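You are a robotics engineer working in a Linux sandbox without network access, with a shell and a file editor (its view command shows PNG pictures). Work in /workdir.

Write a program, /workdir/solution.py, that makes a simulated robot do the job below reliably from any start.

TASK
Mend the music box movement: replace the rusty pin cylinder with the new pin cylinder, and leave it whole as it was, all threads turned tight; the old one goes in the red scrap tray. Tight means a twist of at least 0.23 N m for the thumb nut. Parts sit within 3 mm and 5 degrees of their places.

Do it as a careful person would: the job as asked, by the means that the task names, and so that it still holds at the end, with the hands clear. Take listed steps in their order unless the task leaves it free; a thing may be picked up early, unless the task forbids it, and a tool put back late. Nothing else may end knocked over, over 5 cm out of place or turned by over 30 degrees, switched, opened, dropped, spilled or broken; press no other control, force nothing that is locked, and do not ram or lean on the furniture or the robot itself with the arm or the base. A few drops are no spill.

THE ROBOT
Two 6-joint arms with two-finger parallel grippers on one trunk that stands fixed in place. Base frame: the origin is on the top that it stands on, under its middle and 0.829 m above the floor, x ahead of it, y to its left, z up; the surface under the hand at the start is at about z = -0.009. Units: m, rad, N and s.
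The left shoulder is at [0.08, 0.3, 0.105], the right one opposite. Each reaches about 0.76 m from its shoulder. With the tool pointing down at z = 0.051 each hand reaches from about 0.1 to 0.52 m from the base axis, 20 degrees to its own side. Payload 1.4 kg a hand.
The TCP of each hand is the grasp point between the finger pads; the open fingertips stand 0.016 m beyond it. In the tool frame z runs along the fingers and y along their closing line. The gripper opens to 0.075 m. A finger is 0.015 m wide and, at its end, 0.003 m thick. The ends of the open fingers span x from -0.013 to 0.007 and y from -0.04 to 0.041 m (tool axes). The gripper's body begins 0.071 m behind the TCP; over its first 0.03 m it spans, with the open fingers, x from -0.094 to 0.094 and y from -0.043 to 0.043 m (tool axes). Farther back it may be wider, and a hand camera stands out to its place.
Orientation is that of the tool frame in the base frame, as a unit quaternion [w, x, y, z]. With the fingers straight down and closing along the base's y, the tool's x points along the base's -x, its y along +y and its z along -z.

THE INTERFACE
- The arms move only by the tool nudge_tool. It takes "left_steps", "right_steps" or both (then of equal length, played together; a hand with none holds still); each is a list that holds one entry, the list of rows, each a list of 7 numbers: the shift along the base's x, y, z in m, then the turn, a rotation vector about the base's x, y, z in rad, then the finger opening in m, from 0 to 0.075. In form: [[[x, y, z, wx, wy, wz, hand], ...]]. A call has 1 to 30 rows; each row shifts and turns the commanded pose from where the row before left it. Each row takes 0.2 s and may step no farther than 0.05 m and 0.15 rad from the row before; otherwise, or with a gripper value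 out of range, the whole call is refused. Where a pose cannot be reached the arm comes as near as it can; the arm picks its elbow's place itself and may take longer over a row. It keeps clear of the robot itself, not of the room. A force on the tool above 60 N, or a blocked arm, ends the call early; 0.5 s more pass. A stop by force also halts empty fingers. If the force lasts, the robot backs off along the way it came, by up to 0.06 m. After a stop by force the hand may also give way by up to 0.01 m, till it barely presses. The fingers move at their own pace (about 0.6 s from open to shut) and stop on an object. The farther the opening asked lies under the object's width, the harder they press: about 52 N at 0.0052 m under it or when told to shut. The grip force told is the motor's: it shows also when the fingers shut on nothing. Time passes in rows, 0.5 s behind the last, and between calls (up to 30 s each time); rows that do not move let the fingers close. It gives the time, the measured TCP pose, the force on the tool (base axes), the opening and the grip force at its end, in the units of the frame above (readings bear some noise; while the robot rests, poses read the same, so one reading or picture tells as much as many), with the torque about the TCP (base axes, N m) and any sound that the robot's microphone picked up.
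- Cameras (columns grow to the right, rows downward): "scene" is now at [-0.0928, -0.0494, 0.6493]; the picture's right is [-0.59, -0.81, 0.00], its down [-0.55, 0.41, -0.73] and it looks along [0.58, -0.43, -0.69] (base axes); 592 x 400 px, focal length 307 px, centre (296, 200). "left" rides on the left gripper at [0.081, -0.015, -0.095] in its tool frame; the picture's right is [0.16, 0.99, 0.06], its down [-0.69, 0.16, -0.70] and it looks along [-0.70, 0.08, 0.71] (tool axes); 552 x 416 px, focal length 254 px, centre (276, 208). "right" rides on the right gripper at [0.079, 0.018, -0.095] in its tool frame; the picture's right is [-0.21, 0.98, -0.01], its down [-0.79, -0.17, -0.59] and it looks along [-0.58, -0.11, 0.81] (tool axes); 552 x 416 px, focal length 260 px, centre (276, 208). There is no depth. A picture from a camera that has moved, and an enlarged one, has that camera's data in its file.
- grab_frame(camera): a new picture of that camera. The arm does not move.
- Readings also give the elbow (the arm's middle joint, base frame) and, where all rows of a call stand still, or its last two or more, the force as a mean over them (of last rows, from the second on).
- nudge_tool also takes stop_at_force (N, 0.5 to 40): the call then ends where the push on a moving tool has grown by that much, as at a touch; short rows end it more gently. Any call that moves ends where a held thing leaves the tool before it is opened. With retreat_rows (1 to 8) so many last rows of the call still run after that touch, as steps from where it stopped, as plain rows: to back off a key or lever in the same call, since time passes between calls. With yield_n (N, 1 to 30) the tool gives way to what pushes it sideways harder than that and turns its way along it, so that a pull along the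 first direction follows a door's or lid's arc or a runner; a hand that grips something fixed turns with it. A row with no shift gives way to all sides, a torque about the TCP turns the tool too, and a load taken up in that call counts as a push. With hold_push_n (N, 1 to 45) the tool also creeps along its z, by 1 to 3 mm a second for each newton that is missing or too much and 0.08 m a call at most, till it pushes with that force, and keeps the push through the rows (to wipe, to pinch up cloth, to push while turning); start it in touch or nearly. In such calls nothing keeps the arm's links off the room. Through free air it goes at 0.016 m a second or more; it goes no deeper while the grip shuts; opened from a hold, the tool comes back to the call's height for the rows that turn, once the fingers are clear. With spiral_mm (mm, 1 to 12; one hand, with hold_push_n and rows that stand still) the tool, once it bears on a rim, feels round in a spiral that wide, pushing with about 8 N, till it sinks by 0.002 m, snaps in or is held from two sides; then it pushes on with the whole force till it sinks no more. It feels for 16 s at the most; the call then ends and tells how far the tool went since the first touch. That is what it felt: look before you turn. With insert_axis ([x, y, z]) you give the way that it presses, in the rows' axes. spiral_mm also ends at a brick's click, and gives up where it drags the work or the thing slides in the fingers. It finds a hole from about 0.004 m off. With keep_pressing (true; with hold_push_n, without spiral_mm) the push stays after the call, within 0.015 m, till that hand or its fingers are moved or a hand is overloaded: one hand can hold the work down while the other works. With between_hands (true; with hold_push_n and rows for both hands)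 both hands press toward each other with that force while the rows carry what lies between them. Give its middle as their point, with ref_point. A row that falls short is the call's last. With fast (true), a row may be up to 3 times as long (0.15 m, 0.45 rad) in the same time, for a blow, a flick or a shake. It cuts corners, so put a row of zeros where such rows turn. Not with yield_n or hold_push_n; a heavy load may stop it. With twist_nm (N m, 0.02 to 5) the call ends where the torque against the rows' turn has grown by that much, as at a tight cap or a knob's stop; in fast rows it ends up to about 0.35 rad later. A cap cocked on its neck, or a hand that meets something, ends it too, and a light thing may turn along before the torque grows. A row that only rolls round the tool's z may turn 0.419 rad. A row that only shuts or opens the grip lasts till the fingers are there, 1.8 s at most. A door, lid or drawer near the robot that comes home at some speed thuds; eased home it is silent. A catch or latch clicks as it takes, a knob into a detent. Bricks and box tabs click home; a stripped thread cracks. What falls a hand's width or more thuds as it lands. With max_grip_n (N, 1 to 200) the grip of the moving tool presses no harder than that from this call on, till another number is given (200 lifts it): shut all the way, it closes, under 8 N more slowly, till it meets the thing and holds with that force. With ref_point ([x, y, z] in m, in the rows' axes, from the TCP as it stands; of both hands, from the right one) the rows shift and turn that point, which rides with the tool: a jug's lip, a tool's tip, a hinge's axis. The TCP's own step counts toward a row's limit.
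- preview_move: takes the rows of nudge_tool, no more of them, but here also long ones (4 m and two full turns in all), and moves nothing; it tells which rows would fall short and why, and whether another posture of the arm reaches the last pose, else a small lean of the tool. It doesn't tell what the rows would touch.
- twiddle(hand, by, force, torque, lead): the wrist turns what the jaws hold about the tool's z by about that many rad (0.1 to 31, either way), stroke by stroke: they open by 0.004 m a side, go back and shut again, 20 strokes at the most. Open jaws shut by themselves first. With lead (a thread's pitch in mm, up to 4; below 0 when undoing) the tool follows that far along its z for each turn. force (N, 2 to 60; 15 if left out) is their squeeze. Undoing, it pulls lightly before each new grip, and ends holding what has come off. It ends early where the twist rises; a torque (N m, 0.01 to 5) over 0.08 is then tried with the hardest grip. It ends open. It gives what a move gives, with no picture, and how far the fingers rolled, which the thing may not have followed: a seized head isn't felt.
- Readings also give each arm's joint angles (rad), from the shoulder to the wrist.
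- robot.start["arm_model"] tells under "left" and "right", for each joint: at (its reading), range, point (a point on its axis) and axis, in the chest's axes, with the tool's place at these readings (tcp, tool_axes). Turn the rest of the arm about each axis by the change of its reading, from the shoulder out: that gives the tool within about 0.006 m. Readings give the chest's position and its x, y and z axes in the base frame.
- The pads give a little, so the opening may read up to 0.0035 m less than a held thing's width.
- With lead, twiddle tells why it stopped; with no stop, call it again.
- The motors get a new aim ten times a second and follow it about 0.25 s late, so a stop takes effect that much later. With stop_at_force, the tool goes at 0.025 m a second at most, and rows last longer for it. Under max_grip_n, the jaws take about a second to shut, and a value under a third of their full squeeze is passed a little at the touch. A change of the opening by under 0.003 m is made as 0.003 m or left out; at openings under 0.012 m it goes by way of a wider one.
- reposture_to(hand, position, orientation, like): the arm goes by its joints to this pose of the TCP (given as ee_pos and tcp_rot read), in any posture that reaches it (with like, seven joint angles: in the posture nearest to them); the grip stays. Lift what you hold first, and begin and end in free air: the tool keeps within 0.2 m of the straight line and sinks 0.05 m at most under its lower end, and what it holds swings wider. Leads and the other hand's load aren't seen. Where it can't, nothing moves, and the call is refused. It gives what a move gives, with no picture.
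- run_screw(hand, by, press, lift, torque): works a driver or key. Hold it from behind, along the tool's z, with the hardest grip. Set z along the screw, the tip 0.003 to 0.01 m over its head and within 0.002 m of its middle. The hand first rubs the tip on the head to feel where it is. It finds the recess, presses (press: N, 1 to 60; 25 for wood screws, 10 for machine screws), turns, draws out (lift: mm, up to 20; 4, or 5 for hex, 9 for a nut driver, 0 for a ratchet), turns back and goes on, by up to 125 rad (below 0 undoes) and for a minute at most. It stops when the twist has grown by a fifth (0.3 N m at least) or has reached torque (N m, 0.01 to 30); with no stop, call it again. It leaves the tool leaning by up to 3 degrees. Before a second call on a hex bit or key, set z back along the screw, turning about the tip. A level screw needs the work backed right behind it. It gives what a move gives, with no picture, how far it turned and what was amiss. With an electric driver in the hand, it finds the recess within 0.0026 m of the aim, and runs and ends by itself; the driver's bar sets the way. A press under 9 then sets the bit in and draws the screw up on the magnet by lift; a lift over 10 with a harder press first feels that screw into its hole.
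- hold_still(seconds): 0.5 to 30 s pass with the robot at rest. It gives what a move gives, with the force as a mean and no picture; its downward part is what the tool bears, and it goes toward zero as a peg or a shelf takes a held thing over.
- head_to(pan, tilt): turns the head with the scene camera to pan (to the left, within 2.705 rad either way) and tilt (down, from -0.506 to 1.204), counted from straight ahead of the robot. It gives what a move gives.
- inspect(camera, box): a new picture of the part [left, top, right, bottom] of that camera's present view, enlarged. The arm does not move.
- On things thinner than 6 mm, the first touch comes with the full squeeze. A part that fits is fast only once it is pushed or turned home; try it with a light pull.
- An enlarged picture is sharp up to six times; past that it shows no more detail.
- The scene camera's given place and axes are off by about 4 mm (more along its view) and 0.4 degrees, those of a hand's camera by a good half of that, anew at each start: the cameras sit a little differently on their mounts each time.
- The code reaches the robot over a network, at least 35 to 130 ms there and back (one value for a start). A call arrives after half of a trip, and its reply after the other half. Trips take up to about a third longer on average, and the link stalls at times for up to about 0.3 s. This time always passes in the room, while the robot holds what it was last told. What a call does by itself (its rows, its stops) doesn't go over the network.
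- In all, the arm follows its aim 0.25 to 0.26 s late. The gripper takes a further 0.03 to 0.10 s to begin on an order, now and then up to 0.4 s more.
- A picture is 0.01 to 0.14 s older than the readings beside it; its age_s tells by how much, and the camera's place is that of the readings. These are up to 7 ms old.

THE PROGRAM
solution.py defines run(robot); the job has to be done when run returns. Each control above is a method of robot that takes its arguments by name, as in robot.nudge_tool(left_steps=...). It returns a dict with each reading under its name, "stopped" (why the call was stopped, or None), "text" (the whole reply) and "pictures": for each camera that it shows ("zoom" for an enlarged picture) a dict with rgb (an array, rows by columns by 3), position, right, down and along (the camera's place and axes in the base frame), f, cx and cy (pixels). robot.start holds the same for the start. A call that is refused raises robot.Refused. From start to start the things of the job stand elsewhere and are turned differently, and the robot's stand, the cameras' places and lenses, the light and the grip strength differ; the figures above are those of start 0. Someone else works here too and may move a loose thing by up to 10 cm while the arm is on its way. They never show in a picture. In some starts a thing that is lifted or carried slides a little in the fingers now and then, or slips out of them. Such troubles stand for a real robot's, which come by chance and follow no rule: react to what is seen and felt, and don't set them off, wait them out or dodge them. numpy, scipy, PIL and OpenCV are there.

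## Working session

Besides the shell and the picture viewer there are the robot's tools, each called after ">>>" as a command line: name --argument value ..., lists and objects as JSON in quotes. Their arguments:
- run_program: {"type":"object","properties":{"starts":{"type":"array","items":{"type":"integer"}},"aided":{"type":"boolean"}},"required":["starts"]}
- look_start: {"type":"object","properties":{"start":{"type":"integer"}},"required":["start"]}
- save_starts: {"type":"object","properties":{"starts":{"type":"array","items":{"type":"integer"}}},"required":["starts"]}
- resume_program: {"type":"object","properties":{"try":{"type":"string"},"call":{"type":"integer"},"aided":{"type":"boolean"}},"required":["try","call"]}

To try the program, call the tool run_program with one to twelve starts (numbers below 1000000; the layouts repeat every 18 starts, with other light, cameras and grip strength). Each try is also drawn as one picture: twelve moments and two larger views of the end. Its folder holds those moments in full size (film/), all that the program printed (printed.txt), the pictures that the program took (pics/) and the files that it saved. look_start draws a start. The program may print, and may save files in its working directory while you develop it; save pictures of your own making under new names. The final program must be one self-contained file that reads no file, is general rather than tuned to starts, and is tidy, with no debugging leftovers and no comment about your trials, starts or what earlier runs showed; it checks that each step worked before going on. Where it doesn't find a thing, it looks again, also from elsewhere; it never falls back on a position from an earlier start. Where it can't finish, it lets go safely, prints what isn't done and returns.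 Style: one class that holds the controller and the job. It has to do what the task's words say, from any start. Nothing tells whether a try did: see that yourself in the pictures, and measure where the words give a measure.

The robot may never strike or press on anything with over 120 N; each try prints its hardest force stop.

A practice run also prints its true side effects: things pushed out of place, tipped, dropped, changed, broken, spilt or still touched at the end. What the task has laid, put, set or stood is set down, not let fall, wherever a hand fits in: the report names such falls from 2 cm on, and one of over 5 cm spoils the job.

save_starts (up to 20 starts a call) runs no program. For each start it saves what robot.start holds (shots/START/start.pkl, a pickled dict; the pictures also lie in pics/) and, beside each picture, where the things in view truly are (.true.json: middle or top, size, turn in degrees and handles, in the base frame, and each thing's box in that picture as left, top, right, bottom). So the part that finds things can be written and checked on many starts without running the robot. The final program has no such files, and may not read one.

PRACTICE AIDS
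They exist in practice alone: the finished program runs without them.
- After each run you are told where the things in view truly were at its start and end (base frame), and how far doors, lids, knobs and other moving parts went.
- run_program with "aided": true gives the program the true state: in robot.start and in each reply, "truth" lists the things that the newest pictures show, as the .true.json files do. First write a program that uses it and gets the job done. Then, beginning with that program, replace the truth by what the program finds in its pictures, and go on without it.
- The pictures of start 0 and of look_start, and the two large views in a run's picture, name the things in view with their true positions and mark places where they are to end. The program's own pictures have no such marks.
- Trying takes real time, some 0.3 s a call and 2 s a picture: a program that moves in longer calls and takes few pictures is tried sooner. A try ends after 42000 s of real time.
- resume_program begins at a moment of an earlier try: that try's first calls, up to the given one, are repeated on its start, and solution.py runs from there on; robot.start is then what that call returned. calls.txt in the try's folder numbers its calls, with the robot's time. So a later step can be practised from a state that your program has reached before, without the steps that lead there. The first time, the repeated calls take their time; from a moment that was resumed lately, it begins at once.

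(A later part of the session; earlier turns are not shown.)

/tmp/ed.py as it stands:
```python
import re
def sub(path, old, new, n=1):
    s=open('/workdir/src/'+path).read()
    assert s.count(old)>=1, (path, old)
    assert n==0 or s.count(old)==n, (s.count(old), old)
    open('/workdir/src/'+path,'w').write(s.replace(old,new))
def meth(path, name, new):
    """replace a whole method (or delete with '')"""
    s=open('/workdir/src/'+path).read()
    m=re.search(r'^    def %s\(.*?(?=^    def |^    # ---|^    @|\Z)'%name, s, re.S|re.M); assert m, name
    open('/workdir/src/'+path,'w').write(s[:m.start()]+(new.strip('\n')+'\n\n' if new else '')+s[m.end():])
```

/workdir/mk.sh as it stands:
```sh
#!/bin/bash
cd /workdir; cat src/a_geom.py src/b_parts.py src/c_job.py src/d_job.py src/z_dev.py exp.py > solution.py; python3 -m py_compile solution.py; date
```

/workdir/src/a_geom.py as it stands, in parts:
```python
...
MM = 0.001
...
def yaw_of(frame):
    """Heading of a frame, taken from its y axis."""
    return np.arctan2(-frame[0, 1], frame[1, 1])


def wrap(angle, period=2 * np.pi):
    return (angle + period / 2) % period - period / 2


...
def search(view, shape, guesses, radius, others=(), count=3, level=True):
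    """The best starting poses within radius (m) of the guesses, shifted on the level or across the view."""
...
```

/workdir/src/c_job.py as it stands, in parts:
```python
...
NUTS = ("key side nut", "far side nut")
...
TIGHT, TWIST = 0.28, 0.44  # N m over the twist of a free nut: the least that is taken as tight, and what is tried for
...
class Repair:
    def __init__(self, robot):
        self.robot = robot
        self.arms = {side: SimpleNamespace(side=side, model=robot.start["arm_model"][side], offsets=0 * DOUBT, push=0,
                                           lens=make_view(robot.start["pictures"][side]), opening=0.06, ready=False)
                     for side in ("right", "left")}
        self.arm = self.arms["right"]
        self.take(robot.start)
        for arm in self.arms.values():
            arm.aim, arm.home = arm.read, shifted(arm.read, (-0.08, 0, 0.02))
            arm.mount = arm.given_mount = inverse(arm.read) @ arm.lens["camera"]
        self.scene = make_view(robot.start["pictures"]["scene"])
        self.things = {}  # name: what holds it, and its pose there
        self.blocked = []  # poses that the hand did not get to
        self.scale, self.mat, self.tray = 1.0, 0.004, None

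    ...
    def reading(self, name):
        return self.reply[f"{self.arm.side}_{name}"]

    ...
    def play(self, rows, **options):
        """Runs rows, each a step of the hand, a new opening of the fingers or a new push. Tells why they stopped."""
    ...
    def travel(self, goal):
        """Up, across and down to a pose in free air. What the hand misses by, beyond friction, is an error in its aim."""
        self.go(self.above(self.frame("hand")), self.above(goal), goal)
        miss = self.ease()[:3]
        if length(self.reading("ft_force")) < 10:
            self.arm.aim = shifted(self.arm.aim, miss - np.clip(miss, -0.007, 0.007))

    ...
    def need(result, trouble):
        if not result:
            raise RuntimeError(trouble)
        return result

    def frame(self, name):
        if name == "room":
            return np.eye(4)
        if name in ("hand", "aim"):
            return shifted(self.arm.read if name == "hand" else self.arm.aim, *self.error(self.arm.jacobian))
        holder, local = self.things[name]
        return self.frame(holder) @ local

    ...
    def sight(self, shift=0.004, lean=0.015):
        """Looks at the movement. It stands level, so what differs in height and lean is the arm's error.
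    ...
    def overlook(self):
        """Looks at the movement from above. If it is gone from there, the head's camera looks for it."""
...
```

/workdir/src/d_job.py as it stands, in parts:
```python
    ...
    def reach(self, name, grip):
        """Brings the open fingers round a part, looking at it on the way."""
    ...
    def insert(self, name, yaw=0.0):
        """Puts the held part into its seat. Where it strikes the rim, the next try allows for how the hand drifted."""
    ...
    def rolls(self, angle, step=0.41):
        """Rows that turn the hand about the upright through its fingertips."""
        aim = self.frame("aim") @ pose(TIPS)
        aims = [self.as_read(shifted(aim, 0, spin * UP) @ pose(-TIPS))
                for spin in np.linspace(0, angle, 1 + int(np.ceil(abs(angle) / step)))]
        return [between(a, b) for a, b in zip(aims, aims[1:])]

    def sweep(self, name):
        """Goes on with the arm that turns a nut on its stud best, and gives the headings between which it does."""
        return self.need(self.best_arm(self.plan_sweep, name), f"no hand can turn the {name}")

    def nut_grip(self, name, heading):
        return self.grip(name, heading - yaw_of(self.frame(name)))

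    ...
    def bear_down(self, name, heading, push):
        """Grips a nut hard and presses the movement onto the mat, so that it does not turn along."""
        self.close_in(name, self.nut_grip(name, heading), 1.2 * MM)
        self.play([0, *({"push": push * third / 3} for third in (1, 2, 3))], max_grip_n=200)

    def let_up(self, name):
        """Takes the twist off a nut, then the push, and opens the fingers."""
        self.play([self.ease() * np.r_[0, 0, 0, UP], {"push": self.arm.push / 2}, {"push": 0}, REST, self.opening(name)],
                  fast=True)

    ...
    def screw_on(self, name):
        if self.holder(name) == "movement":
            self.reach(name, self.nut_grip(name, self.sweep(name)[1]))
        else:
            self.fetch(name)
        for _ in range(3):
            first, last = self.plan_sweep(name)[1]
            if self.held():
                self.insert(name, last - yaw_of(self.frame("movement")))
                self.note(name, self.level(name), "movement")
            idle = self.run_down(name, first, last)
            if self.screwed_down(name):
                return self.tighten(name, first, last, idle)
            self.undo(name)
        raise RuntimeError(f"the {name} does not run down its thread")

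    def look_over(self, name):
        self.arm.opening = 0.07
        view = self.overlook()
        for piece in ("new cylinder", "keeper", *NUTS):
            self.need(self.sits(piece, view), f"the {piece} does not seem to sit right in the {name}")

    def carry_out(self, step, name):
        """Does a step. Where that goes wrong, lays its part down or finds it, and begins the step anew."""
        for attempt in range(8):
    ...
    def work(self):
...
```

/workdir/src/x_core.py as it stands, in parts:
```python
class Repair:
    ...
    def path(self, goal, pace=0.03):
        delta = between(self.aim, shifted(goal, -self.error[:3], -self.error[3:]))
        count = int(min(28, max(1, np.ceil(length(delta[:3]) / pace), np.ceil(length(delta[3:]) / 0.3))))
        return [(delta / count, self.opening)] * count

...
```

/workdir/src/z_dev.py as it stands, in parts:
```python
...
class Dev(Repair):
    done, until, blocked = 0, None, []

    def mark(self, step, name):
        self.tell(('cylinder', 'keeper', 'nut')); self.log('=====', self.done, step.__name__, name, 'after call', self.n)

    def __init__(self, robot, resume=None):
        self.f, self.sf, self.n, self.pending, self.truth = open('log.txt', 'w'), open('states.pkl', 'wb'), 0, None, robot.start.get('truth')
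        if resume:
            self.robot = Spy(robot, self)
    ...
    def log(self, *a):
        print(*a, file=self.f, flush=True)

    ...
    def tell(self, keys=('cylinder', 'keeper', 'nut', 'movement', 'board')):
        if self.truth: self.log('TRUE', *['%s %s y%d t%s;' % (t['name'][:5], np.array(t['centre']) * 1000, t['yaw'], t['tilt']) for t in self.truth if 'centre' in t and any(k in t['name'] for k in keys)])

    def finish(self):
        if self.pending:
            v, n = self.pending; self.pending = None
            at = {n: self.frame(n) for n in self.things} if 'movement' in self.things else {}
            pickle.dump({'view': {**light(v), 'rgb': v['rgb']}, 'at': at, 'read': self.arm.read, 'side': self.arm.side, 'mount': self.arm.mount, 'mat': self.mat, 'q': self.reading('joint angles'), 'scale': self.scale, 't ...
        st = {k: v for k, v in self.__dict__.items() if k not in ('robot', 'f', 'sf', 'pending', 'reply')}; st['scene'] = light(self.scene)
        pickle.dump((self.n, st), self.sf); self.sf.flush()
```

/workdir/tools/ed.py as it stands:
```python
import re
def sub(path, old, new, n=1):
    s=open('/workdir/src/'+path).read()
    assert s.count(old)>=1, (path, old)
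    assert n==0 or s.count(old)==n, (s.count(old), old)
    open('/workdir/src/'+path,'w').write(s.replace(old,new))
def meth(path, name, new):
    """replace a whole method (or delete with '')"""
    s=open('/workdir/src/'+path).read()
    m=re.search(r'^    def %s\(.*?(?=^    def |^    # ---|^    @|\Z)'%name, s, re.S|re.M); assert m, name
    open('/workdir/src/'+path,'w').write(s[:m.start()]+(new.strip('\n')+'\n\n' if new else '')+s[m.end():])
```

```bash
cd /workdir && cat > tools/slid.py <<'E'
import re,sys,subprocess
for run in sys.argv[1:]:
    L=subprocess.run(['./lg',run],capture_output=True,text=True).stdout.split('\n'); z0=None; on=False; out=[]
    for l in L:
        m=re.search(r'-> t\d+ \[\S+ \S+ (\S+)\].* F \[\S+ \S+ (\S+)\] Mz (\S+) op (\S+)',l)
        if not m: continue
        z,F,M,op=map(float,m.groups())
        if 'max_g=200' in l: on=True; out.append(['F%d'%F])
        if on and op>30: on=False
        if on: out[-1].append('%.1f'%(z0-z))
        else: z0=z
    print(run,' | '.join(' '.join(o) for o in out))
E
python3 tools/slid.py 035_start52 034_start52 032_start44 036_start39 039_start59
```

```text
035_start52 F23 6.0 7.2 6.7 6.8 6.9 6.9 7.2 | F24 6.6 7.9 6.7 7.0 | F23 6.0 6.5 6.4 | F19 1.9 2.3 2.1 2.1 2.1 2.2 2.2 | F19 1.5 1.6 1.7 1.7 1.8 | F20 1.6 1.9 1.9
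034_start52 F20 2.7 0.6 | F20 4.8 5.0
032_start44 F12 0.9 1.9 | F10 1.0 2.3 | F10 -0.4 0.1 0.5 1.1 1.4 1.6 1.8 2.1 | F7 0.2 0.9 1.6 1.9 2.5 | F11 0.7 0.8 1.4 1.7 2.1 2.2 2.7 | F11 0.9 0.8 1.3 1.6 | F10 0.9 0.8 1.0 1.1 1.1 1.1 1.0 1.0 0.9 0.9 0.8 0.9 0.8
036_start39 F25 8.0 6.1 | F24 8.2 6.6
039_start59 F24 6.9 7.2 | F24 7.5 5.1 | F21 4.1 4.9 5.5 5.9 6.1 6.6 7.3 | F22 4.6 5.6 6.2 6.3 6.4 6.3 6.3 | F22 4.5 5.1 6.2 7.5 8.6 8.9 9.0 | F22 4.3 5.5 6.0 6.6 6.7 6.9 6.9 | F22 4.2 5.3 6.3 7.8 8.1 8.2 8.0 | F23 4.3 4.8 5.9 7.4 8.8 9.3 9.3 | F22 3.8 4.2 4.6 5.5 6.7 6.8 6.9 | F23 3.5 5.2 4.9 6.0 6.8 7.1 7.2 | F22 3.5 4.2 5.4 6.3 6.5 6.5 6.7 | F22 3.6 3.8 5.1 6.4 6.9 7.0 7.1 | F22 3.2 3.9 4.8 5.9 7.0 7.4 7.5 | F19 5.0 5.4 5.5 6.2 6.2 6.4 6.4 6.7 7.2 7.3 7.4 7.3 7.3
```

```bash
cd /workdir && python3 - <<'E'
import sys; sys.path.insert(0,'tools')
from ed import *
meth('d_job.py','tighten','''    def wrench(self, name, heading, push, idle):
        """Turns a nut on in small steps. Gives the twist that it took, and whether the fingers slid down it."""
        self.bear_down(name, heading, push)
        twists, top, slid = [0, 0], self.arm.read[2, 3], False
        while len(twists) < 8 and np.mean(twists[-2:]) < TWIST and not slid:
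            self.play(self.rolls(-0.07))
            twists.append(self.reading("moment")[2] - idle)
            slid = top - self.arm.read[2, 3] > 1.7 * MM
        self.let_up(name)
        self.log('TWISTS', push, np.round(twists[2:], 2).tolist(), round(idle, 2), 'slid' * int(slid))  # DEV
        if not self.sight(lean=0.03):
            self.overlook()
            self.reach(name, self.nut_grip(name, heading))
        return np.convolve(twists, [0.5, 0.5]).max(), slid

    def tighten(self, name, heading, idle):
        """Goes on till a nut has taken the wanted twist twice, or all that the fingers can give. Gives that twist.

        The hand presses harder where the movement turns along, and less where the fingers slip on the nut.
        """
        push, peaks, yaws = 26, [0], [yaw_of(self.frame("movement"))]
        for attempt in range(9):
            peak, slid = self.wrench(name, heading - 0.18 * (attempt % 3), push, idle)
            yaws.append(yaw_of(self.frame("movement")))
            turned = wrap(yaws[0] - yaws[-1])
            if wrap(yaws[-2] - yaws[-1]) > 0.03:
                push = min(push + 7, 33)
            elif slid or peak < min(peaks[-1] + 0.02, TWIST):
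                push = max(push - 8, 10)
            peaks.append(peak)
            if min(peaks[-2:]) > TWIST or turned > 0.3 or peak > TIGHT and (attempt > 3 or turned > 0.12):
                break
        return max(peaks)
''')
sub('d_job.py','''                return self.tighten(name, first, last, idle)
''','''                self.twists[name] = self.tighten(name, min(last, (first + last) / 2 + 0.9), idle)
                return
''')
sub('d_job.py','''does not seem to sit right in the {name}")
''','''does not seem to sit right in the {name}")
        for nut, twist in self.twists.items():
            self.need(twist > TIGHT, f"the {nut} took a twist of only {twist:.2f} N m and may not be tight")
''')
sub('c_job.py','''        self.scale, self.mat, self.tray = 1.0''','''        self.twists = {}  # what each nut was tightened with
        self.scale, self.mat, self.tray = 1.0''')
sub('z_dev.py','done, until, blocked = 0, None, []','done, until, blocked, twists = 0, None, [], {}')
E
cat > exp.py <<'E'
def run(robot):
    j=Dev(robot,resume=('039_start59',315))
    try:
        name=NUTS[1]; a,b=j.sweep(name)
        print(j.tighten(name,min(b,(a+b)/2+.9),.045)); j.tell(); j.done=7; j.work(); j.tell()
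    finally: j.finish()
E
./mk.sh
```

```text
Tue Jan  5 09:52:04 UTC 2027
```

>>> resume_program --try "039_start59" --call 315 --aided true

```text
start 59: the program ran to its end; ended at 884 s after 190 calls; force stops 0; side effects: none; picture: runs/043_start59/film.png
truly, at the start (base frame, m): new pin cylinder middle [0.366, -0.299, 0.025], turned -92.0 degrees; bearing keeper middle [0.388, -0.102, 0.06], turned -89.0 degrees; thumb nut middle [0.378, -0.038, 0.062], turned -40.0 degrees; thumb nut middle [0.38, -0.166, 0.06], turned -89.0 degrees; rusty pin cylinder middle [0.379, -0.102, 0.046], turned -89.0 degrees; red scrap tray top [0.269, -0.292, 0.006], turned -92.0 degrees; hair dryer switch middle [0.381, 0.335, 0.042], turned to -0.0 degrees (shut 0.0, open 50.0); hair dryer middle [0.362, 0.303, 0.03], turned -92.0 degrees; hot roller middle [0.39, 0.392, 0.024], turned 88.0 degrees; roller heater lid middle [0.55, 0.28, 0.096], turned to -0.0 degrees (shut 0.0, open 95.0); roller heater switch middle [0.478, 0.208, 0.022], turned to -0.0 degrees (shut 0.0, open 50.0); red scrap tray middle [0.269, -0.292, 0.01], turned -92.0 degrees; nail lamp button middle [0.552, -0.21, 0.103], slid to -0.0 (shut 0.0, open 0.003); curling wand cord middle [0.54, -0.381, 0.043]; repair board middle [0.323, -0.176, 0.012], turned -92.0 degrees; roller heater middle [0.551, 0.28, 0.029], turned -92.0 degrees
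truly, at the end (base frame, m): new pin cylinder middle [0.378, -0.103, 0.046], turned -90.0 degrees; bearing keeper middle [0.388, -0.102, 0.059], turned -90.0 degrees; thumb nut middle [0.378, -0.039, 0.06], turned -103.0 degrees; thumb nut middle [0.377, -0.167, 0.06], turned -170.0 degrees; rusty pin cylinder middle [0.273, -0.297, 0.019], turned -93.0 degrees; red scrap tray top [0.269, -0.293, 0.006], turned -92.0 degrees; hair dryer switch middle [0.381, 0.335, 0.042], turned to -0.0 degrees (shut 0.0, open 50.0); hair dryer middle [0.362, 0.303, 0.03], turned -92.0 degrees; hot roller middle [0.39, 0.392, 0.024], turned 88.0 degrees; red scrap tray middle [0.269, -0.293, 0.01], turned -92.0 degrees; roller heater lid middle [0.55, 0.28, 0.096], turned to -0.0 degrees (shut 0.0, open 95.0); roller heater switch middle [0.478, 0.208, 0.022], turned to -0.0 degrees (shut 0.0, open 50.0); repair board middle [0.322, -0.176, 0.012], turned -92.0 degrees; roller heater middle [0.551, 0.28, 0.029], turned -92.0 degrees; curling wand switch middle [0.272, -0.454, 0.039], turned to -0.0 degrees (shut 0.0, open 50.0); cleaner start button middle [0.468, 0.479, 0.019], slid to -0.0 (shut 0.0, open 0.003)
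truly, parts that move: hair dryer switch turns from 0 (shut) to 50 (open) degrees: -0 at the start, -0 to -0 on the way, -0 at the end; roller heater lid turns from 0 (shut) to 95 (open) degrees: -0 at the start, -0 to -0 on the way, -0 at the end; roller heater switch turns from 0 (shut) to 50 (open) degrees: -0 at the start, -0 to -0 on the way, -0 at the end; nail lamp button slides from 0 (shut) to 3 (open) mm: -0 at the start, -0 to -0 on the way, -0 at the end; wax heat dial turns from 0 (shut) to 140 (open) degrees: 0 at the start, 0 to 0 on the way, 0 at the end; cleaner start button slides from 0 (shut) to 3 (open) mm: -0 at the start, -0 to -0 on the way, -0 at the end; curling wand switch turns from 0 (shut) to 50 (open) degrees: -0 at the start, -0 to -0 on the way, -0 at the end
0.44000000000000006
The new cylinder is in, the keeper is on, both nuts are tight and the rusty cylinder is in the tray.
```

```bash
cd /workdir && ./lg 043_start59 | grep -E "TWISTS"; python3 tools/slid.py 043_start59; ./dl 036_start39
```

```text
TWISTS 26 [0.03 0.08] 0.04 slid
TWISTS 18 [0.23 0.34 0.34 0.4 0.42 0.44] 0.04 
TWISTS 18 [0.1 0.24 0.4 0.48] 0.04 
TWISTS 18 [0.29 0.36 0.32 0.26] 0.04 slid
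TWISTS 10 [0.29 0.26 0.15 0.14 0.24 0.4] 0.04 
TWISTS 26 [0.14 0.23 0.24 0.3] 0.08 slid
TWISTS 18 [0.25 0.38 0.38 0.34 0.27] 0.08 slid
TWISTS 10 [0.35 0.41 0.32 0.22 0.14 0.08] 0.08 
TWISTS 10 [0.31 0.18 0.08 0.06 0.24 0.35] 0.08 
TWISTS 10 [0.07 0.17 0.31 0.38 0.42 0.32] 0.08 
043_start59 F22 4.4 5.7 6.6 | F14 2.6 2.9 3.0 3.1 3.1 3.6 3.8 | F13 3.0 3.3 3.5 4.0 4.3 | F14 2.9 3.0 3.5 3.9 4.7 | F9 1.9 2.2 2.4 2.6 2.8 3.4 3.4 | F23 3.2 4.3 4.0 4.3 5.1 | F15 2.3 2.4 2.5 2.7 3.4 4.1 | F7 1.3 1.5 1.5 1.9 2.1 2.4 2.5 | F7 1.3 1.3 1.7 2.2 2.5 2.4 2.6 | F7 1.3 1.7 1.4 2.1 2.3 2.6 2.6
===== 0 take_off key side nut after call 13
DROP key side nut 76 [-85 -88.7 103.6]
FOUND key side nut 82 [276.1 -175.9 3.7] tilt 179
TRUE thumb [370 -21 67] y-105 t0; thumb [283 -174 13] y95 t180;
parking key side nut [-68 70] gap 14.0 0 lean -138 yaw -175
parking key side nut [-72 70] gap 14.5 0 lean -138 yaw -176
LookupError: the key side nut is not where it was
FOUND key side nut 119 [254.5 -97 17.1] tilt 89
TRUE thumb [370 -21 67] y-105 t0; thumb [255 -97 19] y-79 t90;
LookupError: the key side nut is not where it was
FOUND key side nut 158 [261.6 -101.6 17.9] tilt 89
TRUE thumb [380 -32 67] y-105 t0; thumb [262 -101 19] y101 t90;
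parking key side nut [-64 70] gap 14.9 0 lean 69 yaw 3
parking key side nut [-64 90] gap 15.4 3 lean 69 yaw 3
LookupError: the key side nut is not where it was
FOUND key side nut 200 [280 -79.6 17.1] tilt 0
TRUE thumb [383 -32 67] y-105 t0; thumb [286 -79 13] y175 t0;
===== 0 take_off far side nut after call 220
DROP far side nut 285 [-88.4 -90.9 104.5]
FOUND far side nut 291 [314.2 -164.2 16.5] tilt 0
TRUE thumb [322 -161 13] y-163 t0; thumb [268 -105 13] y131 t0;
parking far side nut [-36 -10] gap 13.5 0 lean 29 yaw 3
parking far side nut [-36 -10] gap 10.5 0 lean 29 yaw 3
===== 0 take_off keeper after call 308
DROP keeper 319 [-77.3 4.7 87.1]
FOUND keeper 371 [506.6 -168.8 -3.5] tilt 0
TRUE beari [396 -96 65] y-86 t0;
SKIP keeper the keeper is not in sight
===== 0 scrap rusty cylinder after call 373
LookupError: the fingers do not get round the rusty cylinder
FOUND rusty cylinder 431 [381.5 -99.1 48.2] tilt 1
TRUE rusty [389 -96 51] y-86 t150;
LookupError: the fingers do not get round the rusty cylinder
FOUND rusty cylinder 494 [402.3 -94.9 47.8] tilt 0
TRUE rusty [410 -93 51] y-89 t150;
LookupError: the fingers do not get round the rusty cylinder
FOUND rusty cylinder 535 [403.2 -95.7 46.5] tilt 0
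TRUE rusty [411 -93 51] y-89 t150;
LookupError: the fingers do not get round the rusty cylinder
FOUND rusty cylinder 597 [405.3 -94.2 46.6] tilt 0
TRUE rusty [412 -92 51] y-89 t150;
LookupError: the fingers do not get round the rusty cylinder
FOUND rusty cylinder 631 [415.5 -97.8 47.1] tilt 0
TRUE rusty [421 -93 51] y-90 t150;
DROP rusty cylinder 643 [-124.2 -205.6 104.4]
FOUND rusty cylinder 649 [270.1 -191.2 15.5] tilt 2
TRUE rusty [278 -188 19] y-13 t71;
===== 0 put_in new cylinder after call 671
LookupError: the new cylinder is not where it was
FOUND new cylinder 679 [409.8 -304.1 25.9] tilt 1
TRUE new p [418 -298 30] y-90 t0;
DROP new cylinder 693 [-1.9 -60.5 103.5]
FOUND new cylinder 750 [450.2 271.9 21.6] tilt 12
TRUE new p [424 -222 36] y-86 t42;
SKIP new cylinder the new cylinder is not in sight
===== 0 put_in keeper after call 752
SKIP keeper no hand can take the keeper
===== 0 again key side nut after call 754
LookupError: the key side nut is not where it was
FOUND key side nut 762 [329.4 -191.2 15.9] tilt 0
TRUE thumb [337 -186 13] y-168 t0; thumb [294 -95 13] y127 t0;
DROP key side nut 771 [-31 -64.2 107.9]
FOUND key side nut 778 [321.9 -174.5 3.7] tilt 179
TRUE thumb [330 -172 13] y-5 t180; thumb [294 -95 13] y127 t0;
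parking key side nut [-32 30] gap 15.8 0 lean -159 yaw 137
parking key side nut [-44 30] gap 17.9 25 lean -159 yaw 92
LookupError: the key side nut is not where it was
FOUND key side nut 815 [298 -164 4.5] tilt 179
TRUE thumb [306 -160 13] y46 t180; thumb [294 -94 13] y125 t0;
LookupError: the key side nut is not where it was
FOUND key side nut 838 [287.1 -95.9 16.9] tilt 0
TRUE thumb [317 -170 13] y43 t180; thumb [294 -94 13] y125 t0;
===== 0 again far side nut after call 858
LookupError: the far side nut is not where it was
FOUND far side nut 866 [309.8 -172.6 3.6] tilt 179
TRUE thumb [317 -170 13] y43 t180; thumb [296 -94 13] y83 t0;
parking far side nut [-72 -10] gap 14.7 0 lean -138 yaw 134
parking far side nut [-76 -10] gap 14.0 19 lean -138 yaw 90
parking far side nut [-76 0] gap 14.0 0 lean -61 yaw 90
parking far side nut [-76 0] gap 14.0 32 lean -60 yaw 90
LookupError: the far side nut is not where it was
FOUND far side nut 917 [286.4 -174.5 15.5] tilt 2
TRUE thumb [294 -172 13] y-165 t0; thumb [296 -94 13] y83 t0;
DROP far side nut 928 [-27.6 62.7 107.7]
FOUND far side nut 951 [337.1 -109.5 16.5] tilt 0
TRUE thumb [343 -107 13] y-179 t0; thumb [296 -94 13] y83 t0;
```

```bash
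cd /workdir && cat > exp_full.py <<'E'
def run(robot):
    j=Dev(robot)
    try:
        j.work(); j.tell()
        if j.done==10:
            name=NUTS[1]; a,b=j.sweep(name); h=max(a,(a+b)/2-.3); j.reach(name,j.nut_grip(name,h)); j.bear_down(name,h,20); M=[]
            for _ in range(10): j.play(j.rolls(0.025)); M.append(j.reading('moment')[2])
            j.log('LOOSEN',M); j.let_up(name); j.travel(j.arm.home)
    finally: j.finish()
E
cp exp_full.py exp.py; ./mk.sh
```

```text
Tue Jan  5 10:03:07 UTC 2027
```

>>> run_program --starts '[57,58,60,61,62,63,64,65,66,67,68,69]' --aided true

```text
start 57: the program ran to its end; ended at 972 s after 556 calls; force stops 0; side effects: none; picture: runs/044_start57/film.png
truly, at the start (base frame, m): new pin cylinder middle [0.395, -0.289, 0.03], turned -86.0 degrees; bearing keeper middle [0.383, -0.084, 0.065], turned -86.0 degrees; thumb nut middle [0.37, -0.02, 0.067], turned -105.0 degrees; thumb nut middle [0.379, -0.149, 0.067], turned 113.0 degrees; rusty pin cylinder middle [0.374, -0.084, 0.051], turned -86.0 degrees; red scrap tray top [0.298, -0.292, 0.011], turned -86.0 degrees; hair dryer switch middle [0.34, 0.344, 0.046], turned to -0.0 degrees (shut 0.0, open 50.0); roller heater lid middle [0.514, 0.308, 0.1], turned to -0.0 degrees (shut 0.0, open 95.0); roller heater switch middle [0.45, 0.229, 0.027], turned to -0.0 degrees (shut 0.0, open 50.0); hair dryer middle [0.325, 0.31, 0.035], turned -86.0 degrees; hot roller middle [0.343, 0.402, 0.029], turned 94.0 degrees; red scrap tray middle [0.298, -0.292, 0.015], turned -86.0 degrees; roller heater middle [0.515, 0.308, 0.034], turned -86.0 degrees; repair board middle [0.338, -0.17, 0.017], turned -86.0 degrees; curling wand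 switch middle [0.318, -0.452, 0.043], turned to -0.0 degrees (shut 0.0, open 50.0); curling wand cord middle [0.576, -0.351, 0.048]
truly, at the end (base frame, m): new pin cylinder middle [0.371, -0.088, 0.051], turned -87.0 degrees; bearing keeper middle [0.381, -0.088, 0.065], turned -87.0 degrees; thumb nut middle [0.368, -0.023, 0.066], turned -121.0 degrees; thumb nut middle [0.374, -0.152, 0.066], turned 116.0 degrees; rusty pin cylinder middle [0.301, -0.291, 0.024], turned 95.0 degrees; red scrap tray top [0.296, -0.294, 0.011], turned -86.0 degrees; hair dryer switch middle [0.34, 0.344, 0.046], turned to -0.0 degrees (shut 0.0, open 50.0); roller heater lid middle [0.514, 0.308, 0.1], turned to -0.0 degrees (shut 0.0, open 95.0); roller heater switch middle [0.45, 0.229, 0.027], turned to -0.0 degrees (shut 0.0, open 50.0); red scrap tray middle [0.296, -0.294, 0.015], turned -86.0 degrees; hair dryer middle [0.325, 0.31, 0.035], turned -86.0 degrees; hot roller middle [0.343, 0.402, 0.029], turned 94.0 degrees; roller heater middle [0.515, 0.308, 0.034], turned -86.0 degrees; repair board middle [0.337, -0.172, 0.017], turned -86.0 degrees; curling wand switch middle [0.318, -0.452, 0.043], turned to -0.0 degrees (shut 0.0, open 50.0); cleaner start button middle [0.411, 0.497, 0.024], slid to -0.0 (shut 0.0, open 0.003)
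truly, parts that move: hair dryer switch turns from 0 (shut) to 50 (open) degrees: -0 at the start, -0 to -0 on the way, -0 at the end; roller heater lid turns from 0 (shut) to 95 (open) degrees: -0 at the start, -0 to -0 on the way, -0 at the end; roller heater switch turns from 0 (shut) to 50 (open) degrees: -0 at the start, -0 to -0 on the way, -0 at the end; curling wand switch turns from 0 (shut) to 50 (open) degrees: -0 at the start, -0 to -0 on the way, -0 at the end; wax heat dial turns from 0 (shut) to 140 (open) degrees: 0 at the start, 0 to 0 on the way, 0 at the end; cleaner start button slides from 0 (shut) to 3 (open) mm: -0 at the start, -0 to -0 on the way, -0 at the end; nail lamp button slides from 0 (shut) to 3 (open) mm: -0 at the start, -0 to -0 on the way, -0 at the end
The new cylinder is in, the keeper is on, both nuts are tight and the rusty cylinder is in the tray.

start 58: the program ran to its end; ended at 848 s after 485 calls; force stops 0; side effects: none; picture: runs/044_start58/film.png
truly, at the start (base frame, m): new pin cylinder middle [0.395, -0.307, 0.025], turned -82.0 degrees; bearing keeper middle [0.369, -0.109, 0.059], turned -82.0 degrees; thumb nut middle [0.351, -0.048, 0.061], turned 93.0 degrees; thumb nut middle [0.369, -0.172, 0.059], turned -82.0 degrees; rusty pin cylinder middle [0.36, -0.11, 0.045], turned -82.0 degrees; red scrap tray top [0.301, -0.317, 0.006], turned -82.0 degrees; roller heater lid middle [0.471, 0.294, 0.096], turned to -0.0 degrees (shut 0.0, open 95.0); roller heater middle [0.472, 0.294, 0.03], turned -82.0 degrees; hair dryer switch middle [0.295, 0.317, 0.042], turned to -0.0 degrees (shut 0.0, open 50.0); roller heater switch middle [0.413, 0.21, 0.023], turned to -0.0 degrees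 (shut 0.0, open 50.0); red scrap tray middle [0.301, -0.317, 0.01], turned -82.0 degrees; hot roller middle [0.294, 0.375, 0.025], turned 98.0 degrees; repair board middle [0.331, -0.196, 0.012], turned -82.0 degrees; hair dryer middle [0.282, 0.282, 0.03], turned -82.0 degrees; nail lamp button middle [0.562, -0.188, 0.104], slid to -0.0 (shut 0.0, open 0.003); hair dryer cord middle [0.498, 0.446, 0.05]
truly, at the end (base frame, m): new pin cylinder middle [0.357, -0.112, 0.045], turned -82.0 degrees; bearing keeper middle [0.367, -0.112, 0.058], turned -82.0 degrees; thumb nut middle [0.349, -0.051, 0.059], turned -129.0 degrees; thumb nut middle [0.366, -0.175, 0.059], turned -3.0 degrees; rusty pin cylinder middle [0.301, -0.318, 0.018], turned 99.0 degrees; red scrap tray top [0.3, -0.318, 0.006], turned -82.0 degrees; roller heater lid middle [0.471, 0.294, 0.096], turned to -0.0 degrees (shut 0.0, open 95.0); roller heater middle [0.472, 0.294, 0.03], turned -82.0 degrees; hair dryer switch middle [0.295, 0.317, 0.042], turned to -0.0 degrees (shut 0.0, open 50.0); roller heater switch middle [0.413, 0.21, 0.023], turned to -0.0 degrees (shut 0.0, open 50.0); red scrap tray middle [0.3, -0.318, 0.01], turned -82.0 degrees; hot roller middle [0.294, 0.375, 0.025], turned 98.0 degrees; repair board middle [0.33, -0.197, 0.012], turned -82.0 degrees; hair dryer middle [0.282, 0.282, 0.03], turned -82.0 degrees; hair dryer cord middle [0.498, 0.446, 0.05]; cleaner start button middle [0.354, 0.474, 0.02], slid to -0.0 (shut 0.0, open 0.003)
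truly, parts that move: roller heater lid turns from 0 (shut) to 95 (open) degrees: -0 at the start, -0 to -0 on the way, -0 at the end; hair dryer switch turns from 0 (shut) to 50 (open) degrees: -0 at the start, -0 to -0 on the way, -0 at the end; roller heater switch turns from 0 (shut) to 50 (open) degrees: -0 at the start, -0 to -0 on the way, -0 at the end; nail lamp button slides from 0 (shut) to 3 (open) mm: -0 at the start, -0 to -0 on the way, -0 at the end; wax heat dial turns from 0 (shut) to 140 (open) degrees: 0 at the start, 0 to 0 on the way, 0 at the end; cleaner start button slides from 0 (shut) to 3 (open) mm: -0 at the start, -0 to -0 on the way, -0 at the end; curling wand switch turns from 0 (shut) to 50 (open) degrees: -0 at the start, -0 to -0 on the way, -0 at the end
The new cylinder is in, the keeper is on, both nuts are tight and the rusty cylinder is in the tray.

start 60: the program ran to its end; ended at 908 s after 543 calls; force stops 0; side effects: none; picture: runs/044_start60/film.png
truly, at the start (base frame, m): new pin cylinder middle [0.306, -0.371, 0.024], turned -101.0 degrees; bearing keeper middle [0.357, -0.177, 0.056], turned -97.0 degrees; thumb nut middle [0.356, -0.115, 0.058], turned 25.0 degrees; thumb nut middle [0.341, -0.236, 0.058], turned -151.0 degrees; rusty pin cylinder middle [0.349, -0.176, 0.043], turned -97.0 degrees; red scrap tray top [0.216, -0.351, 0.006], turned -101.0 degrees; hair dryer switch middle [0.417, 0.248, 0.042], turned to -0.0 degrees (shut 0.0, open 50.0); hair dryer middle [0.394, 0.219, 0.03], turned -101.0 degrees; nail lamp button middle [0.504, -0.317, 0.103], slid to -0.0 (shut 0.0, open 0.003); hot roller middle [0.435, 0.302, 0.024], turned 79.0 degrees; nail lamp middle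 [0.495, -0.259, 0.047], turned -101.0 degrees; music box movement middle [0.344, -0.175, 0.032], turned -97.0 degrees; repair board middle [0.283, -0.249, 0.011], turned -101.0 degrees; roller heater switch middle [0.494, 0.108, 0.022], turned to -0.0 degrees (shut 0.0, open 50.0); roller heater lid middle [0.577, 0.168, 0.096], turned to -0.0 degrees (shut 0.0, open 95.0); toothbrush charger middle [0.485, -0.441, 0.011], turned -101.0 degrees
truly, at the end (base frame, m): new pin cylinder middle [0.347, -0.179, 0.043], turned -99.0 degrees; bearing keeper middle [0.357, -0.179, 0.056], turned -99.0 degrees; thumb nut middle [0.357, -0.118, 0.057], turned 84.0 degrees; thumb nut middle [0.338, -0.238, 0.057], turned -110.0 degrees; rusty pin cylinder middle [0.218, -0.351, 0.018], turned 80.0 degrees; red scrap tray top [0.216, -0.351, 0.006], turned -101.0 degrees; hair dryer switch middle [0.417, 0.248, 0.042], turned to -0.0 degrees (shut 0.0, open 50.0); hair dryer middle [0.394, 0.219, 0.03], turned -101.0 degrees; hot roller middle [0.435, 0.302, 0.024], turned 79.0 degrees; repair board middle [0.283, -0.25, 0.011], turned -101.0 degrees; music box movement middle [0.343, -0.177, 0.032], turned -99.0 degrees; nail lamp button middle [0.504, -0.317, 0.103], slid to -0.0 (shut 0.0, open 0.003); red scrap tray middle [0.216, -0.351, 0.009], turned -101.0 degrees; roller heater switch middle [0.494, 0.108, 0.022], turned to -0.0 degrees (shut 0.0, open 50.0); roller heater lid middle [0.577, 0.168, 0.096], turned to -0.0 degrees (shut 0.0, open 95.0); nail lamp middle [0.495, -0.259, 0.047], turned -101.0 degrees
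truly, parts that move: hair dryer switch turns from 0 (shut) to 50 (open) degrees: -0 at the start, -0 to -0 on the way, -0 at the end; nail lamp button slides from 0 (shut) to 3 (open) mm: -0 at the start, -0 to -0 on the way, -0 at the end; roller heater switch turns from 0 (shut) to 50 (open) degrees: -0 at the start, -0 to -0 on the way, -0 at the end; roller heater lid turns from 0 (shut) to 95 (open) degrees: -0 at the start, -0 to -0 on the way, -0 at the end; wax heat dial turns from 0 (shut) to 140 (open) degrees: 0 at the start, 0 to 0 on the way, 0 at the end; cleaner start button slides from 0 (shut) to 3 (open) mm: -0 at the start, -0 to -0 on the way, -0 at the end; curling wand switch turns from 0 (shut) to 50 (open) degrees: -0 at the start, -0 to -0 on the way, -0 at the end
Trying again: this grip does not serve at the scrap tray.
The new cylinder is in, the keeper is on, both nuts are tight and the rusty cylinder is in the tray.

start 61: the program ran to its end; ended at 870 s after 472 calls; force stops 0; side effects: none; picture: runs/044_start61/film.png
truly, at the start (base frame, m): new pin cylinder middle [0.335, -0.4, 0.03], turned -92.0 degrees; bearing keeper middle [0.343, -0.2, 0.064], turned -92.0 degrees; thumb nut middle [0.336, -0.137, 0.065], turned -171.0 degrees; thumb nut middle [0.333, -0.263, 0.065], turned -92.0 degrees; rusty pin cylinder middle [0.334, -0.2, 0.05], turned -92.0 degrees; hot roller middle [0.363, 0.298, 0.03], turned 106.0 degrees; hair dryer switch middle [0.344, 0.232, 0.047], turned to -0.0 degrees (shut 0.0, open 50.0); nail lamp button middle [0.52, -0.311, 0.108], slid to -0.0 (shut 0.0, open 0.003); cleaner start button middle [0.429, 0.376, 0.025], slid to -0.0 (shut 0.0, open 0.003); nail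 lamp middle [0.502, -0.256, 0.052], turned -92.0 degrees; music box movement middle [0.329, -0.2, 0.039], turned -92.0 degrees; hair dryer middle [0.325, 0.199, 0.035], turned -92.0 degrees; repair board middle [0.291, -0.28, 0.017], turned -92.0 degrees; roller heater lid middle [0.514, 0.179, 0.101], turned to -0.0 degrees (shut 0.0, open 95.0); ultrasonic cleaner lid middle [0.502, 0.424, 0.099], turned to -0.0 degrees (shut 0.0, open 100.0); hair dryer cord middle [0.566, 0.324, 0.055]
truly, at the end (base frame, m): new pin cylinder middle [0.334, -0.201, 0.05], turned -92.0 degrees; bearing keeper middle [0.343, -0.202, 0.064], turned -92.0 degrees; thumb nut middle [0.336, -0.137, 0.065], turned 37.0 degrees; thumb nut middle [0.331, -0.263, 0.065], turned -165.0 degrees; rusty pin cylinder middle [0.241, -0.404, 0.023], turned 90.0 degrees; red scrap tray top [0.238, -0.402, 0.011], turned -91.0 degrees; hot roller middle [0.363, 0.298, 0.03], turned 106.0 degrees; hair dryer switch middle [0.344, 0.232, 0.047], turned to -0.0 degrees (shut 0.0, open 50.0); cleaner start button middle [0.429, 0.376, 0.025], slid to -0.0 (shut 0.0, open 0.003); repair board middle [0.291, -0.28, 0.017], turned -92.0 degrees; music box movement middle [0.328, -0.2, 0.039], turned -92.0 degrees; hair dryer middle [0.325, 0.199, 0.035], turned -92.0 degrees; roller heater lid middle [0.514, 0.179, 0.101], turned to -0.0 degrees (shut 0.0, open 95.0); ultrasonic cleaner lid middle [0.502, 0.424, 0.099], turned to -0.0 degrees (shut 0.0, open 100.0); hair dryer cord middle [0.566, 0.324, 0.055]; ultrasonic cleaner middle [0.498, 0.424, 0.047], turned -92.0 degrees
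truly, parts that move: hair dryer switch turns from 0 (shut) to 50 (open) degrees: -0 at the start, -0 to -0 on the way, -0 at the end; nail lamp button slides from 0 (shut) to 3 (open) mm: -0 at the start, -0 to -0 on the way, -0 at the end; cleaner start button slides from 0 (shut) to 3 (open) mm: -0 at the start, -0 to -0 on the way, -0 at the end; roller heater lid turns from 0 (shut) to 95 (open) degrees: -0 at the start, -0 to -0 on the way, -0 at the end; ultrasonic cleaner lid turns from 0 (shut) to 100 (open) degrees: -0 at the start, -0 to -0 on the way, -0 at the end; wax heat dial turns from 0 (shut) to 140 (open) degrees: 0 at the start, 0 to 0 on the way, 0 at the end; curling wand switch turns from 0 (shut) to 50 (open) degrees: -0 at the start, -0 to -0 on the way, -0 at the end
The new cylinder is in, the keeper is on, both nuts are tight and the rusty cylinder is in the tray.

start 62: the program ran to its end; ended at 1026 s after 529 calls; force stops 0; side effects: none; picture: runs/044_start62/film.png
truly, at the start (base frame, m): new pin cylinder middle [0.423, -0.278, 0.027], turned -76.0 degrees; bearing keeper middle [0.387, -0.098, 0.061], turned -77.0 degrees; thumb nut middle [0.364, -0.039, 0.064], turned 22.0 degrees; thumb nut middle [0.392, -0.162, 0.064], turned -101.0 degrees; rusty pin cylinder middle [0.378, -0.1, 0.047], turned -77.0 degrees; red scrap tray top [0.33, -0.299, 0.008], turned -76.0 degrees; roller heater lid middle [0.437, 0.328, 0.098], turned to -0.0 degrees (shut 0.0, open 95.0); roller heater switch middle [0.388, 0.238, 0.025], turned to -0.0 degrees (shut 0.0, open 50.0); roller heater middle [0.438, 0.328, 0.032], turned -76.0 degrees; red scrap tray middle [0.33, -0.299, 0.012], turned -76.0 degrees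; hair dryer switch middle [0.259, 0.333, 0.044], turned to -0.0 degrees (shut 0.0, open 50.0); repair board middle [0.348, -0.174, 0.014], turned -76.0 degrees; curling wand switch middle [0.377, -0.455, 0.041], turned to -0.0 degrees (shut 0.0, open 50.0); roller heater cord middle [0.533, 0.429, 0.078]; hot roller middle [0.252, 0.39, 0.027], turned 104.0 degrees; hair dryer middle [0.25, 0.296, 0.032], turned -76.0 degrees
truly, at the end (base frame, m): new pin cylinder middle [0.376, -0.1, 0.047], turned -77.0 degrees; bearing keeper middle [0.386, -0.098, 0.061], turned -77.0 degrees; thumb nut middle [0.362, -0.039, 0.062], turned 108.0 degrees; thumb nut middle [0.391, -0.162, 0.062], turned -6.0 degrees; rusty pin cylinder middle [0.33, -0.298, 0.021], turned 105.0 degrees; red scrap tray top [0.329, -0.299, 0.008], turned -76.0 degrees; roller heater lid middle [0.437, 0.328, 0.098], turned to -0.0 degrees (shut 0.0, open 95.0); roller heater switch middle [0.388, 0.238, 0.025], turned to -0.0 degrees (shut 0.0, open 50.0); roller heater middle [0.438, 0.328, 0.032], turned -76.0 degrees; red scrap tray middle [0.329, -0.299, 0.012], turned -76.0 degrees; repair board middle [0.347, -0.174, 0.014], turned -76.0 degrees; roller heater cord middle [0.533, 0.429, 0.078]; curling wand switch middle [0.377, -0.455, 0.041], turned to -0.0 degrees (shut 0.0, open 50.0); hot roller middle [0.252, 0.39, 0.027], turned 104.0 degrees; hair dryer middle [0.25, 0.296, 0.032], turned -76.0 degrees; hair dryer cord middle [0.448, 0.481, 0.052]
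truly, parts that move: roller heater lid turns from 0 (shut) to 95 (open) degrees: -0 at the start, -0 to -0 on the way, -0 at the end; roller heater switch turns from 0 (shut) to 50 (open) degrees: -0 at the start, -0 to -0 on the way, -0 at the end; hair dryer switch turns from 0 (shut) to 50 (open) degrees: -0 at the start, -0 to -0 on the way, -0 at the end; curling wand switch turns from 0 (shut) to 50 (open) degrees: -0 at the start, -0 to -0 on the way, -0 at the end; nail lamp button slides from 0 (shut) to 3 (open) mm: -0 at the start, -0 to -0 on the way, -0 at the end; wax heat dial turns from 0 (shut) to 140 (open) degrees: 0 at the start, 0 to 0 on the way, 0 at the end
Trying again: the keeper slipped out of the fingers.
Trying again: the far side nut is not where it was.
The new cylinder is in, the keeper is on, both nuts are tight and the rusty cylinder is in the tray.

start 63: the program ran to its end; ended at 941 s after 481 calls; force stops 0; side effects: none; picture: runs/044_start63/film.png
truly, at the start (base frame, m): new pin cylinder middle [0.381, -0.374, 0.026], turned -86.0 degrees; bearing keeper middle [0.369, -0.173, 0.06], turned -86.0 degrees; thumb nut middle [0.356, -0.111, 0.063], turned -55.0 degrees; thumb nut middle [0.364, -0.237, 0.062], turned 139.0 degrees; rusty pin cylinder middle [0.36, -0.174, 0.046], turned -86.0 degrees; red scrap tray top [0.285, -0.378, 0.007], turned -86.0 degrees; hair dryer switch middle [0.326, 0.256, 0.043], turned to -0.0 degrees (shut 0.0, open 50.0); hot roller middle [0.33, 0.314, 0.025], turned 94.0 degrees; roller heater lid middle [0.501, 0.22, 0.097], turned to -0.0 degrees (shut 0.0, open 95.0); repair board middle [0.324, -0.258, 0.013], turned -86.0 degrees; cleaner start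 button middle [0.397, 0.409, 0.02], slid to -0.0 (shut 0.0, open 0.003); hair dryer middle [0.312, 0.222, 0.031], turned -86.0 degrees; nail lamp button middle [0.556, -0.267, 0.104], slid to -0.0 (shut 0.0, open 0.003); roller heater middle [0.502, 0.22, 0.03], turned -86.0 degrees; music box movement middle [0.355, -0.174, 0.034], turned -86.0 degrees; hair dryer cord middle [0.539, 0.369, 0.051]
truly, at the end (base frame, m): new pin cylinder middle [0.36, -0.177, 0.046], turned -87.0 degrees; bearing keeper middle [0.369, -0.176, 0.06], turned -87.0 degrees; thumb nut middle [0.356, -0.114, 0.061], turned -37.0 degrees; thumb nut middle [0.363, -0.24, 0.061], turned 85.0 degrees; rusty pin cylinder middle [0.288, -0.385, 0.02], turned 95.0 degrees; red scrap tray top [0.284, -0.384, 0.007], turned -86.0 degrees; hair dryer switch middle [0.326, 0.256, 0.043], turned to -0.0 degrees (shut 0.0, open 50.0); hot roller middle [0.33, 0.314, 0.025], turned 94.0 degrees; roller heater lid middle [0.501, 0.22, 0.097], turned to -0.0 degrees (shut 0.0, open 95.0); repair board middle [0.324, -0.259, 0.013], turned -86.0 degrees; cleaner start button middle [0.397, 0.409, 0.02], slid to -0.0 (shut 0.0, open 0.003); hair dryer middle [0.312, 0.222, 0.031], turned -86.0 degrees; red scrap tray middle [0.284, -0.384, 0.011], turned -86.0 degrees; roller heater middle [0.502, 0.22, 0.03], turned -86.0 degrees; music box movement middle [0.354, -0.177, 0.034], turned -87.0 degrees; hair dryer cord middle [0.539, 0.369, 0.051]
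truly, parts that move: hair dryer switch turns from 0 (shut) to 50 (open) degrees: -0 at the start, -0 to -0 on the way, -0 at the end; roller heater lid turns from 0 (shut) to 95 (open) degrees: -0 at the start, -0 to -0 on the way, -0 at the end; cleaner start button slides from 0 (shut) to 3 (open) mm: -0 at the start, -0 to -0 on the way, -0 at the end; nail lamp button slides from 0 (shut) to 3 (open) mm: -0 at the start, -0 to -0 on the way, -0 at the end; ultrasonic cleaner lid turns from 0 (shut) to 100 (open) degrees: -0 at the start, -0 to -0 on the way, -0 at the end; wax heat dial turns from 0 (shut) to 140 (open) degrees: 0 at the start, 0 to 0 on the way, 0 at the end; curling wand switch turns from 0 (shut) to 50 (open) degrees: -0 at the start, -0 to -0 on the way, -0 at the end
Trying again: the new cylinder is not where it was.
The new cylinder is in, the keeper is on, both nuts are tight and the rusty cylinder is in the tray.

start 64: the program ran to its end; ended at 845 s after 447 calls; force stops 0; side effects: none; picture: runs/044_start64/film.png
truly, at the start (base frame, m): new pin cylinder middle [0.391, -0.331, 0.03], turned -83.0 degrees; bearing keeper middle [0.377, -0.137, 0.065], turned -77.0 degrees; thumb nut middle [0.354, -0.076, 0.068], turned 161.0 degrees; thumb nut middle [0.382, -0.203, 0.066], turned -77.0 degrees; rusty pin cylinder middle [0.368, -0.139, 0.051], turned -77.0 degrees; red scrap tray top [0.292, -0.341, 0.011], turned -83.0 degrees; roller heater lid middle [0.473, 0.273, 0.1], turned to -0.0 degrees (shut 0.0, open 95.0); roller heater middle [0.474, 0.273, 0.034], turned -83.0 degrees; roller heater switch middle [0.414, 0.19, 0.027], turned to -0.0 degrees (shut 0.0, open 50.0); repair board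 middle [0.326, -0.215, 0.016], turned -83.0 degrees; red scrap tray middle [0.292, -0.341, 0.015], turned -83.0 degrees; hair dryer middle [0.284, 0.264, 0.034], turned -83.0 degrees; nail lamp button middle [0.557, -0.21, 0.108], slid to -0.0 (shut 0.0, open 0.003); hair dryer cord middle [0.502, 0.424, 0.054]; music box movement middle [0.363, -0.141, 0.039], turned -77.0 degrees; cleaner start button middle [0.358, 0.455, 0.024], slid to -0.0 (shut 0.0, open 0.003)
truly, at the end (base frame, m): new pin cylinder middle [0.367, -0.139, 0.051], turned -78.0 degrees; bearing keeper middle [0.377, -0.139, 0.065], turned -77.0 degrees; thumb nut middle [0.354, -0.076, 0.066], turned -112.0 degrees; thumb nut middle [0.381, -0.204, 0.066], turned 27.0 degrees; rusty pin cylinder middle [0.294, -0.341, 0.024], turned 98.0 degrees; red scrap tray top [0.292, -0.341, 0.011], turned -83.0 degrees; roller heater lid middle [0.473, 0.273, 0.1], turned to -0.0 degrees (shut 0.0, open 95.0); hair dryer switch middle [0.297, 0.299, 0.046], turned to -0.0 degrees (shut 0.0, open 50.0); roller heater middle [0.474, 0.273, 0.034], turned -83.0 degrees; red scrap tray middle [0.292, -0.341, 0.015], turned -83.0 degrees; roller heater switch middle [0.414, 0.19, 0.027], turned to -0.0 degrees (shut 0.0, open 50.0); hot roller middle [0.297, 0.356, 0.029], turned 97.0 degrees; repair board middle [0.326, -0.215, 0.016], turned -83.0 degrees; hair dryer middle [0.284, 0.264, 0.034], turned -83.0 degrees; hair dryer cord middle [0.502, 0.424, 0.054]; cleaner start button middle [0.358, 0.455, 0.024], slid to -0.0 (shut 0.0, open 0.003)
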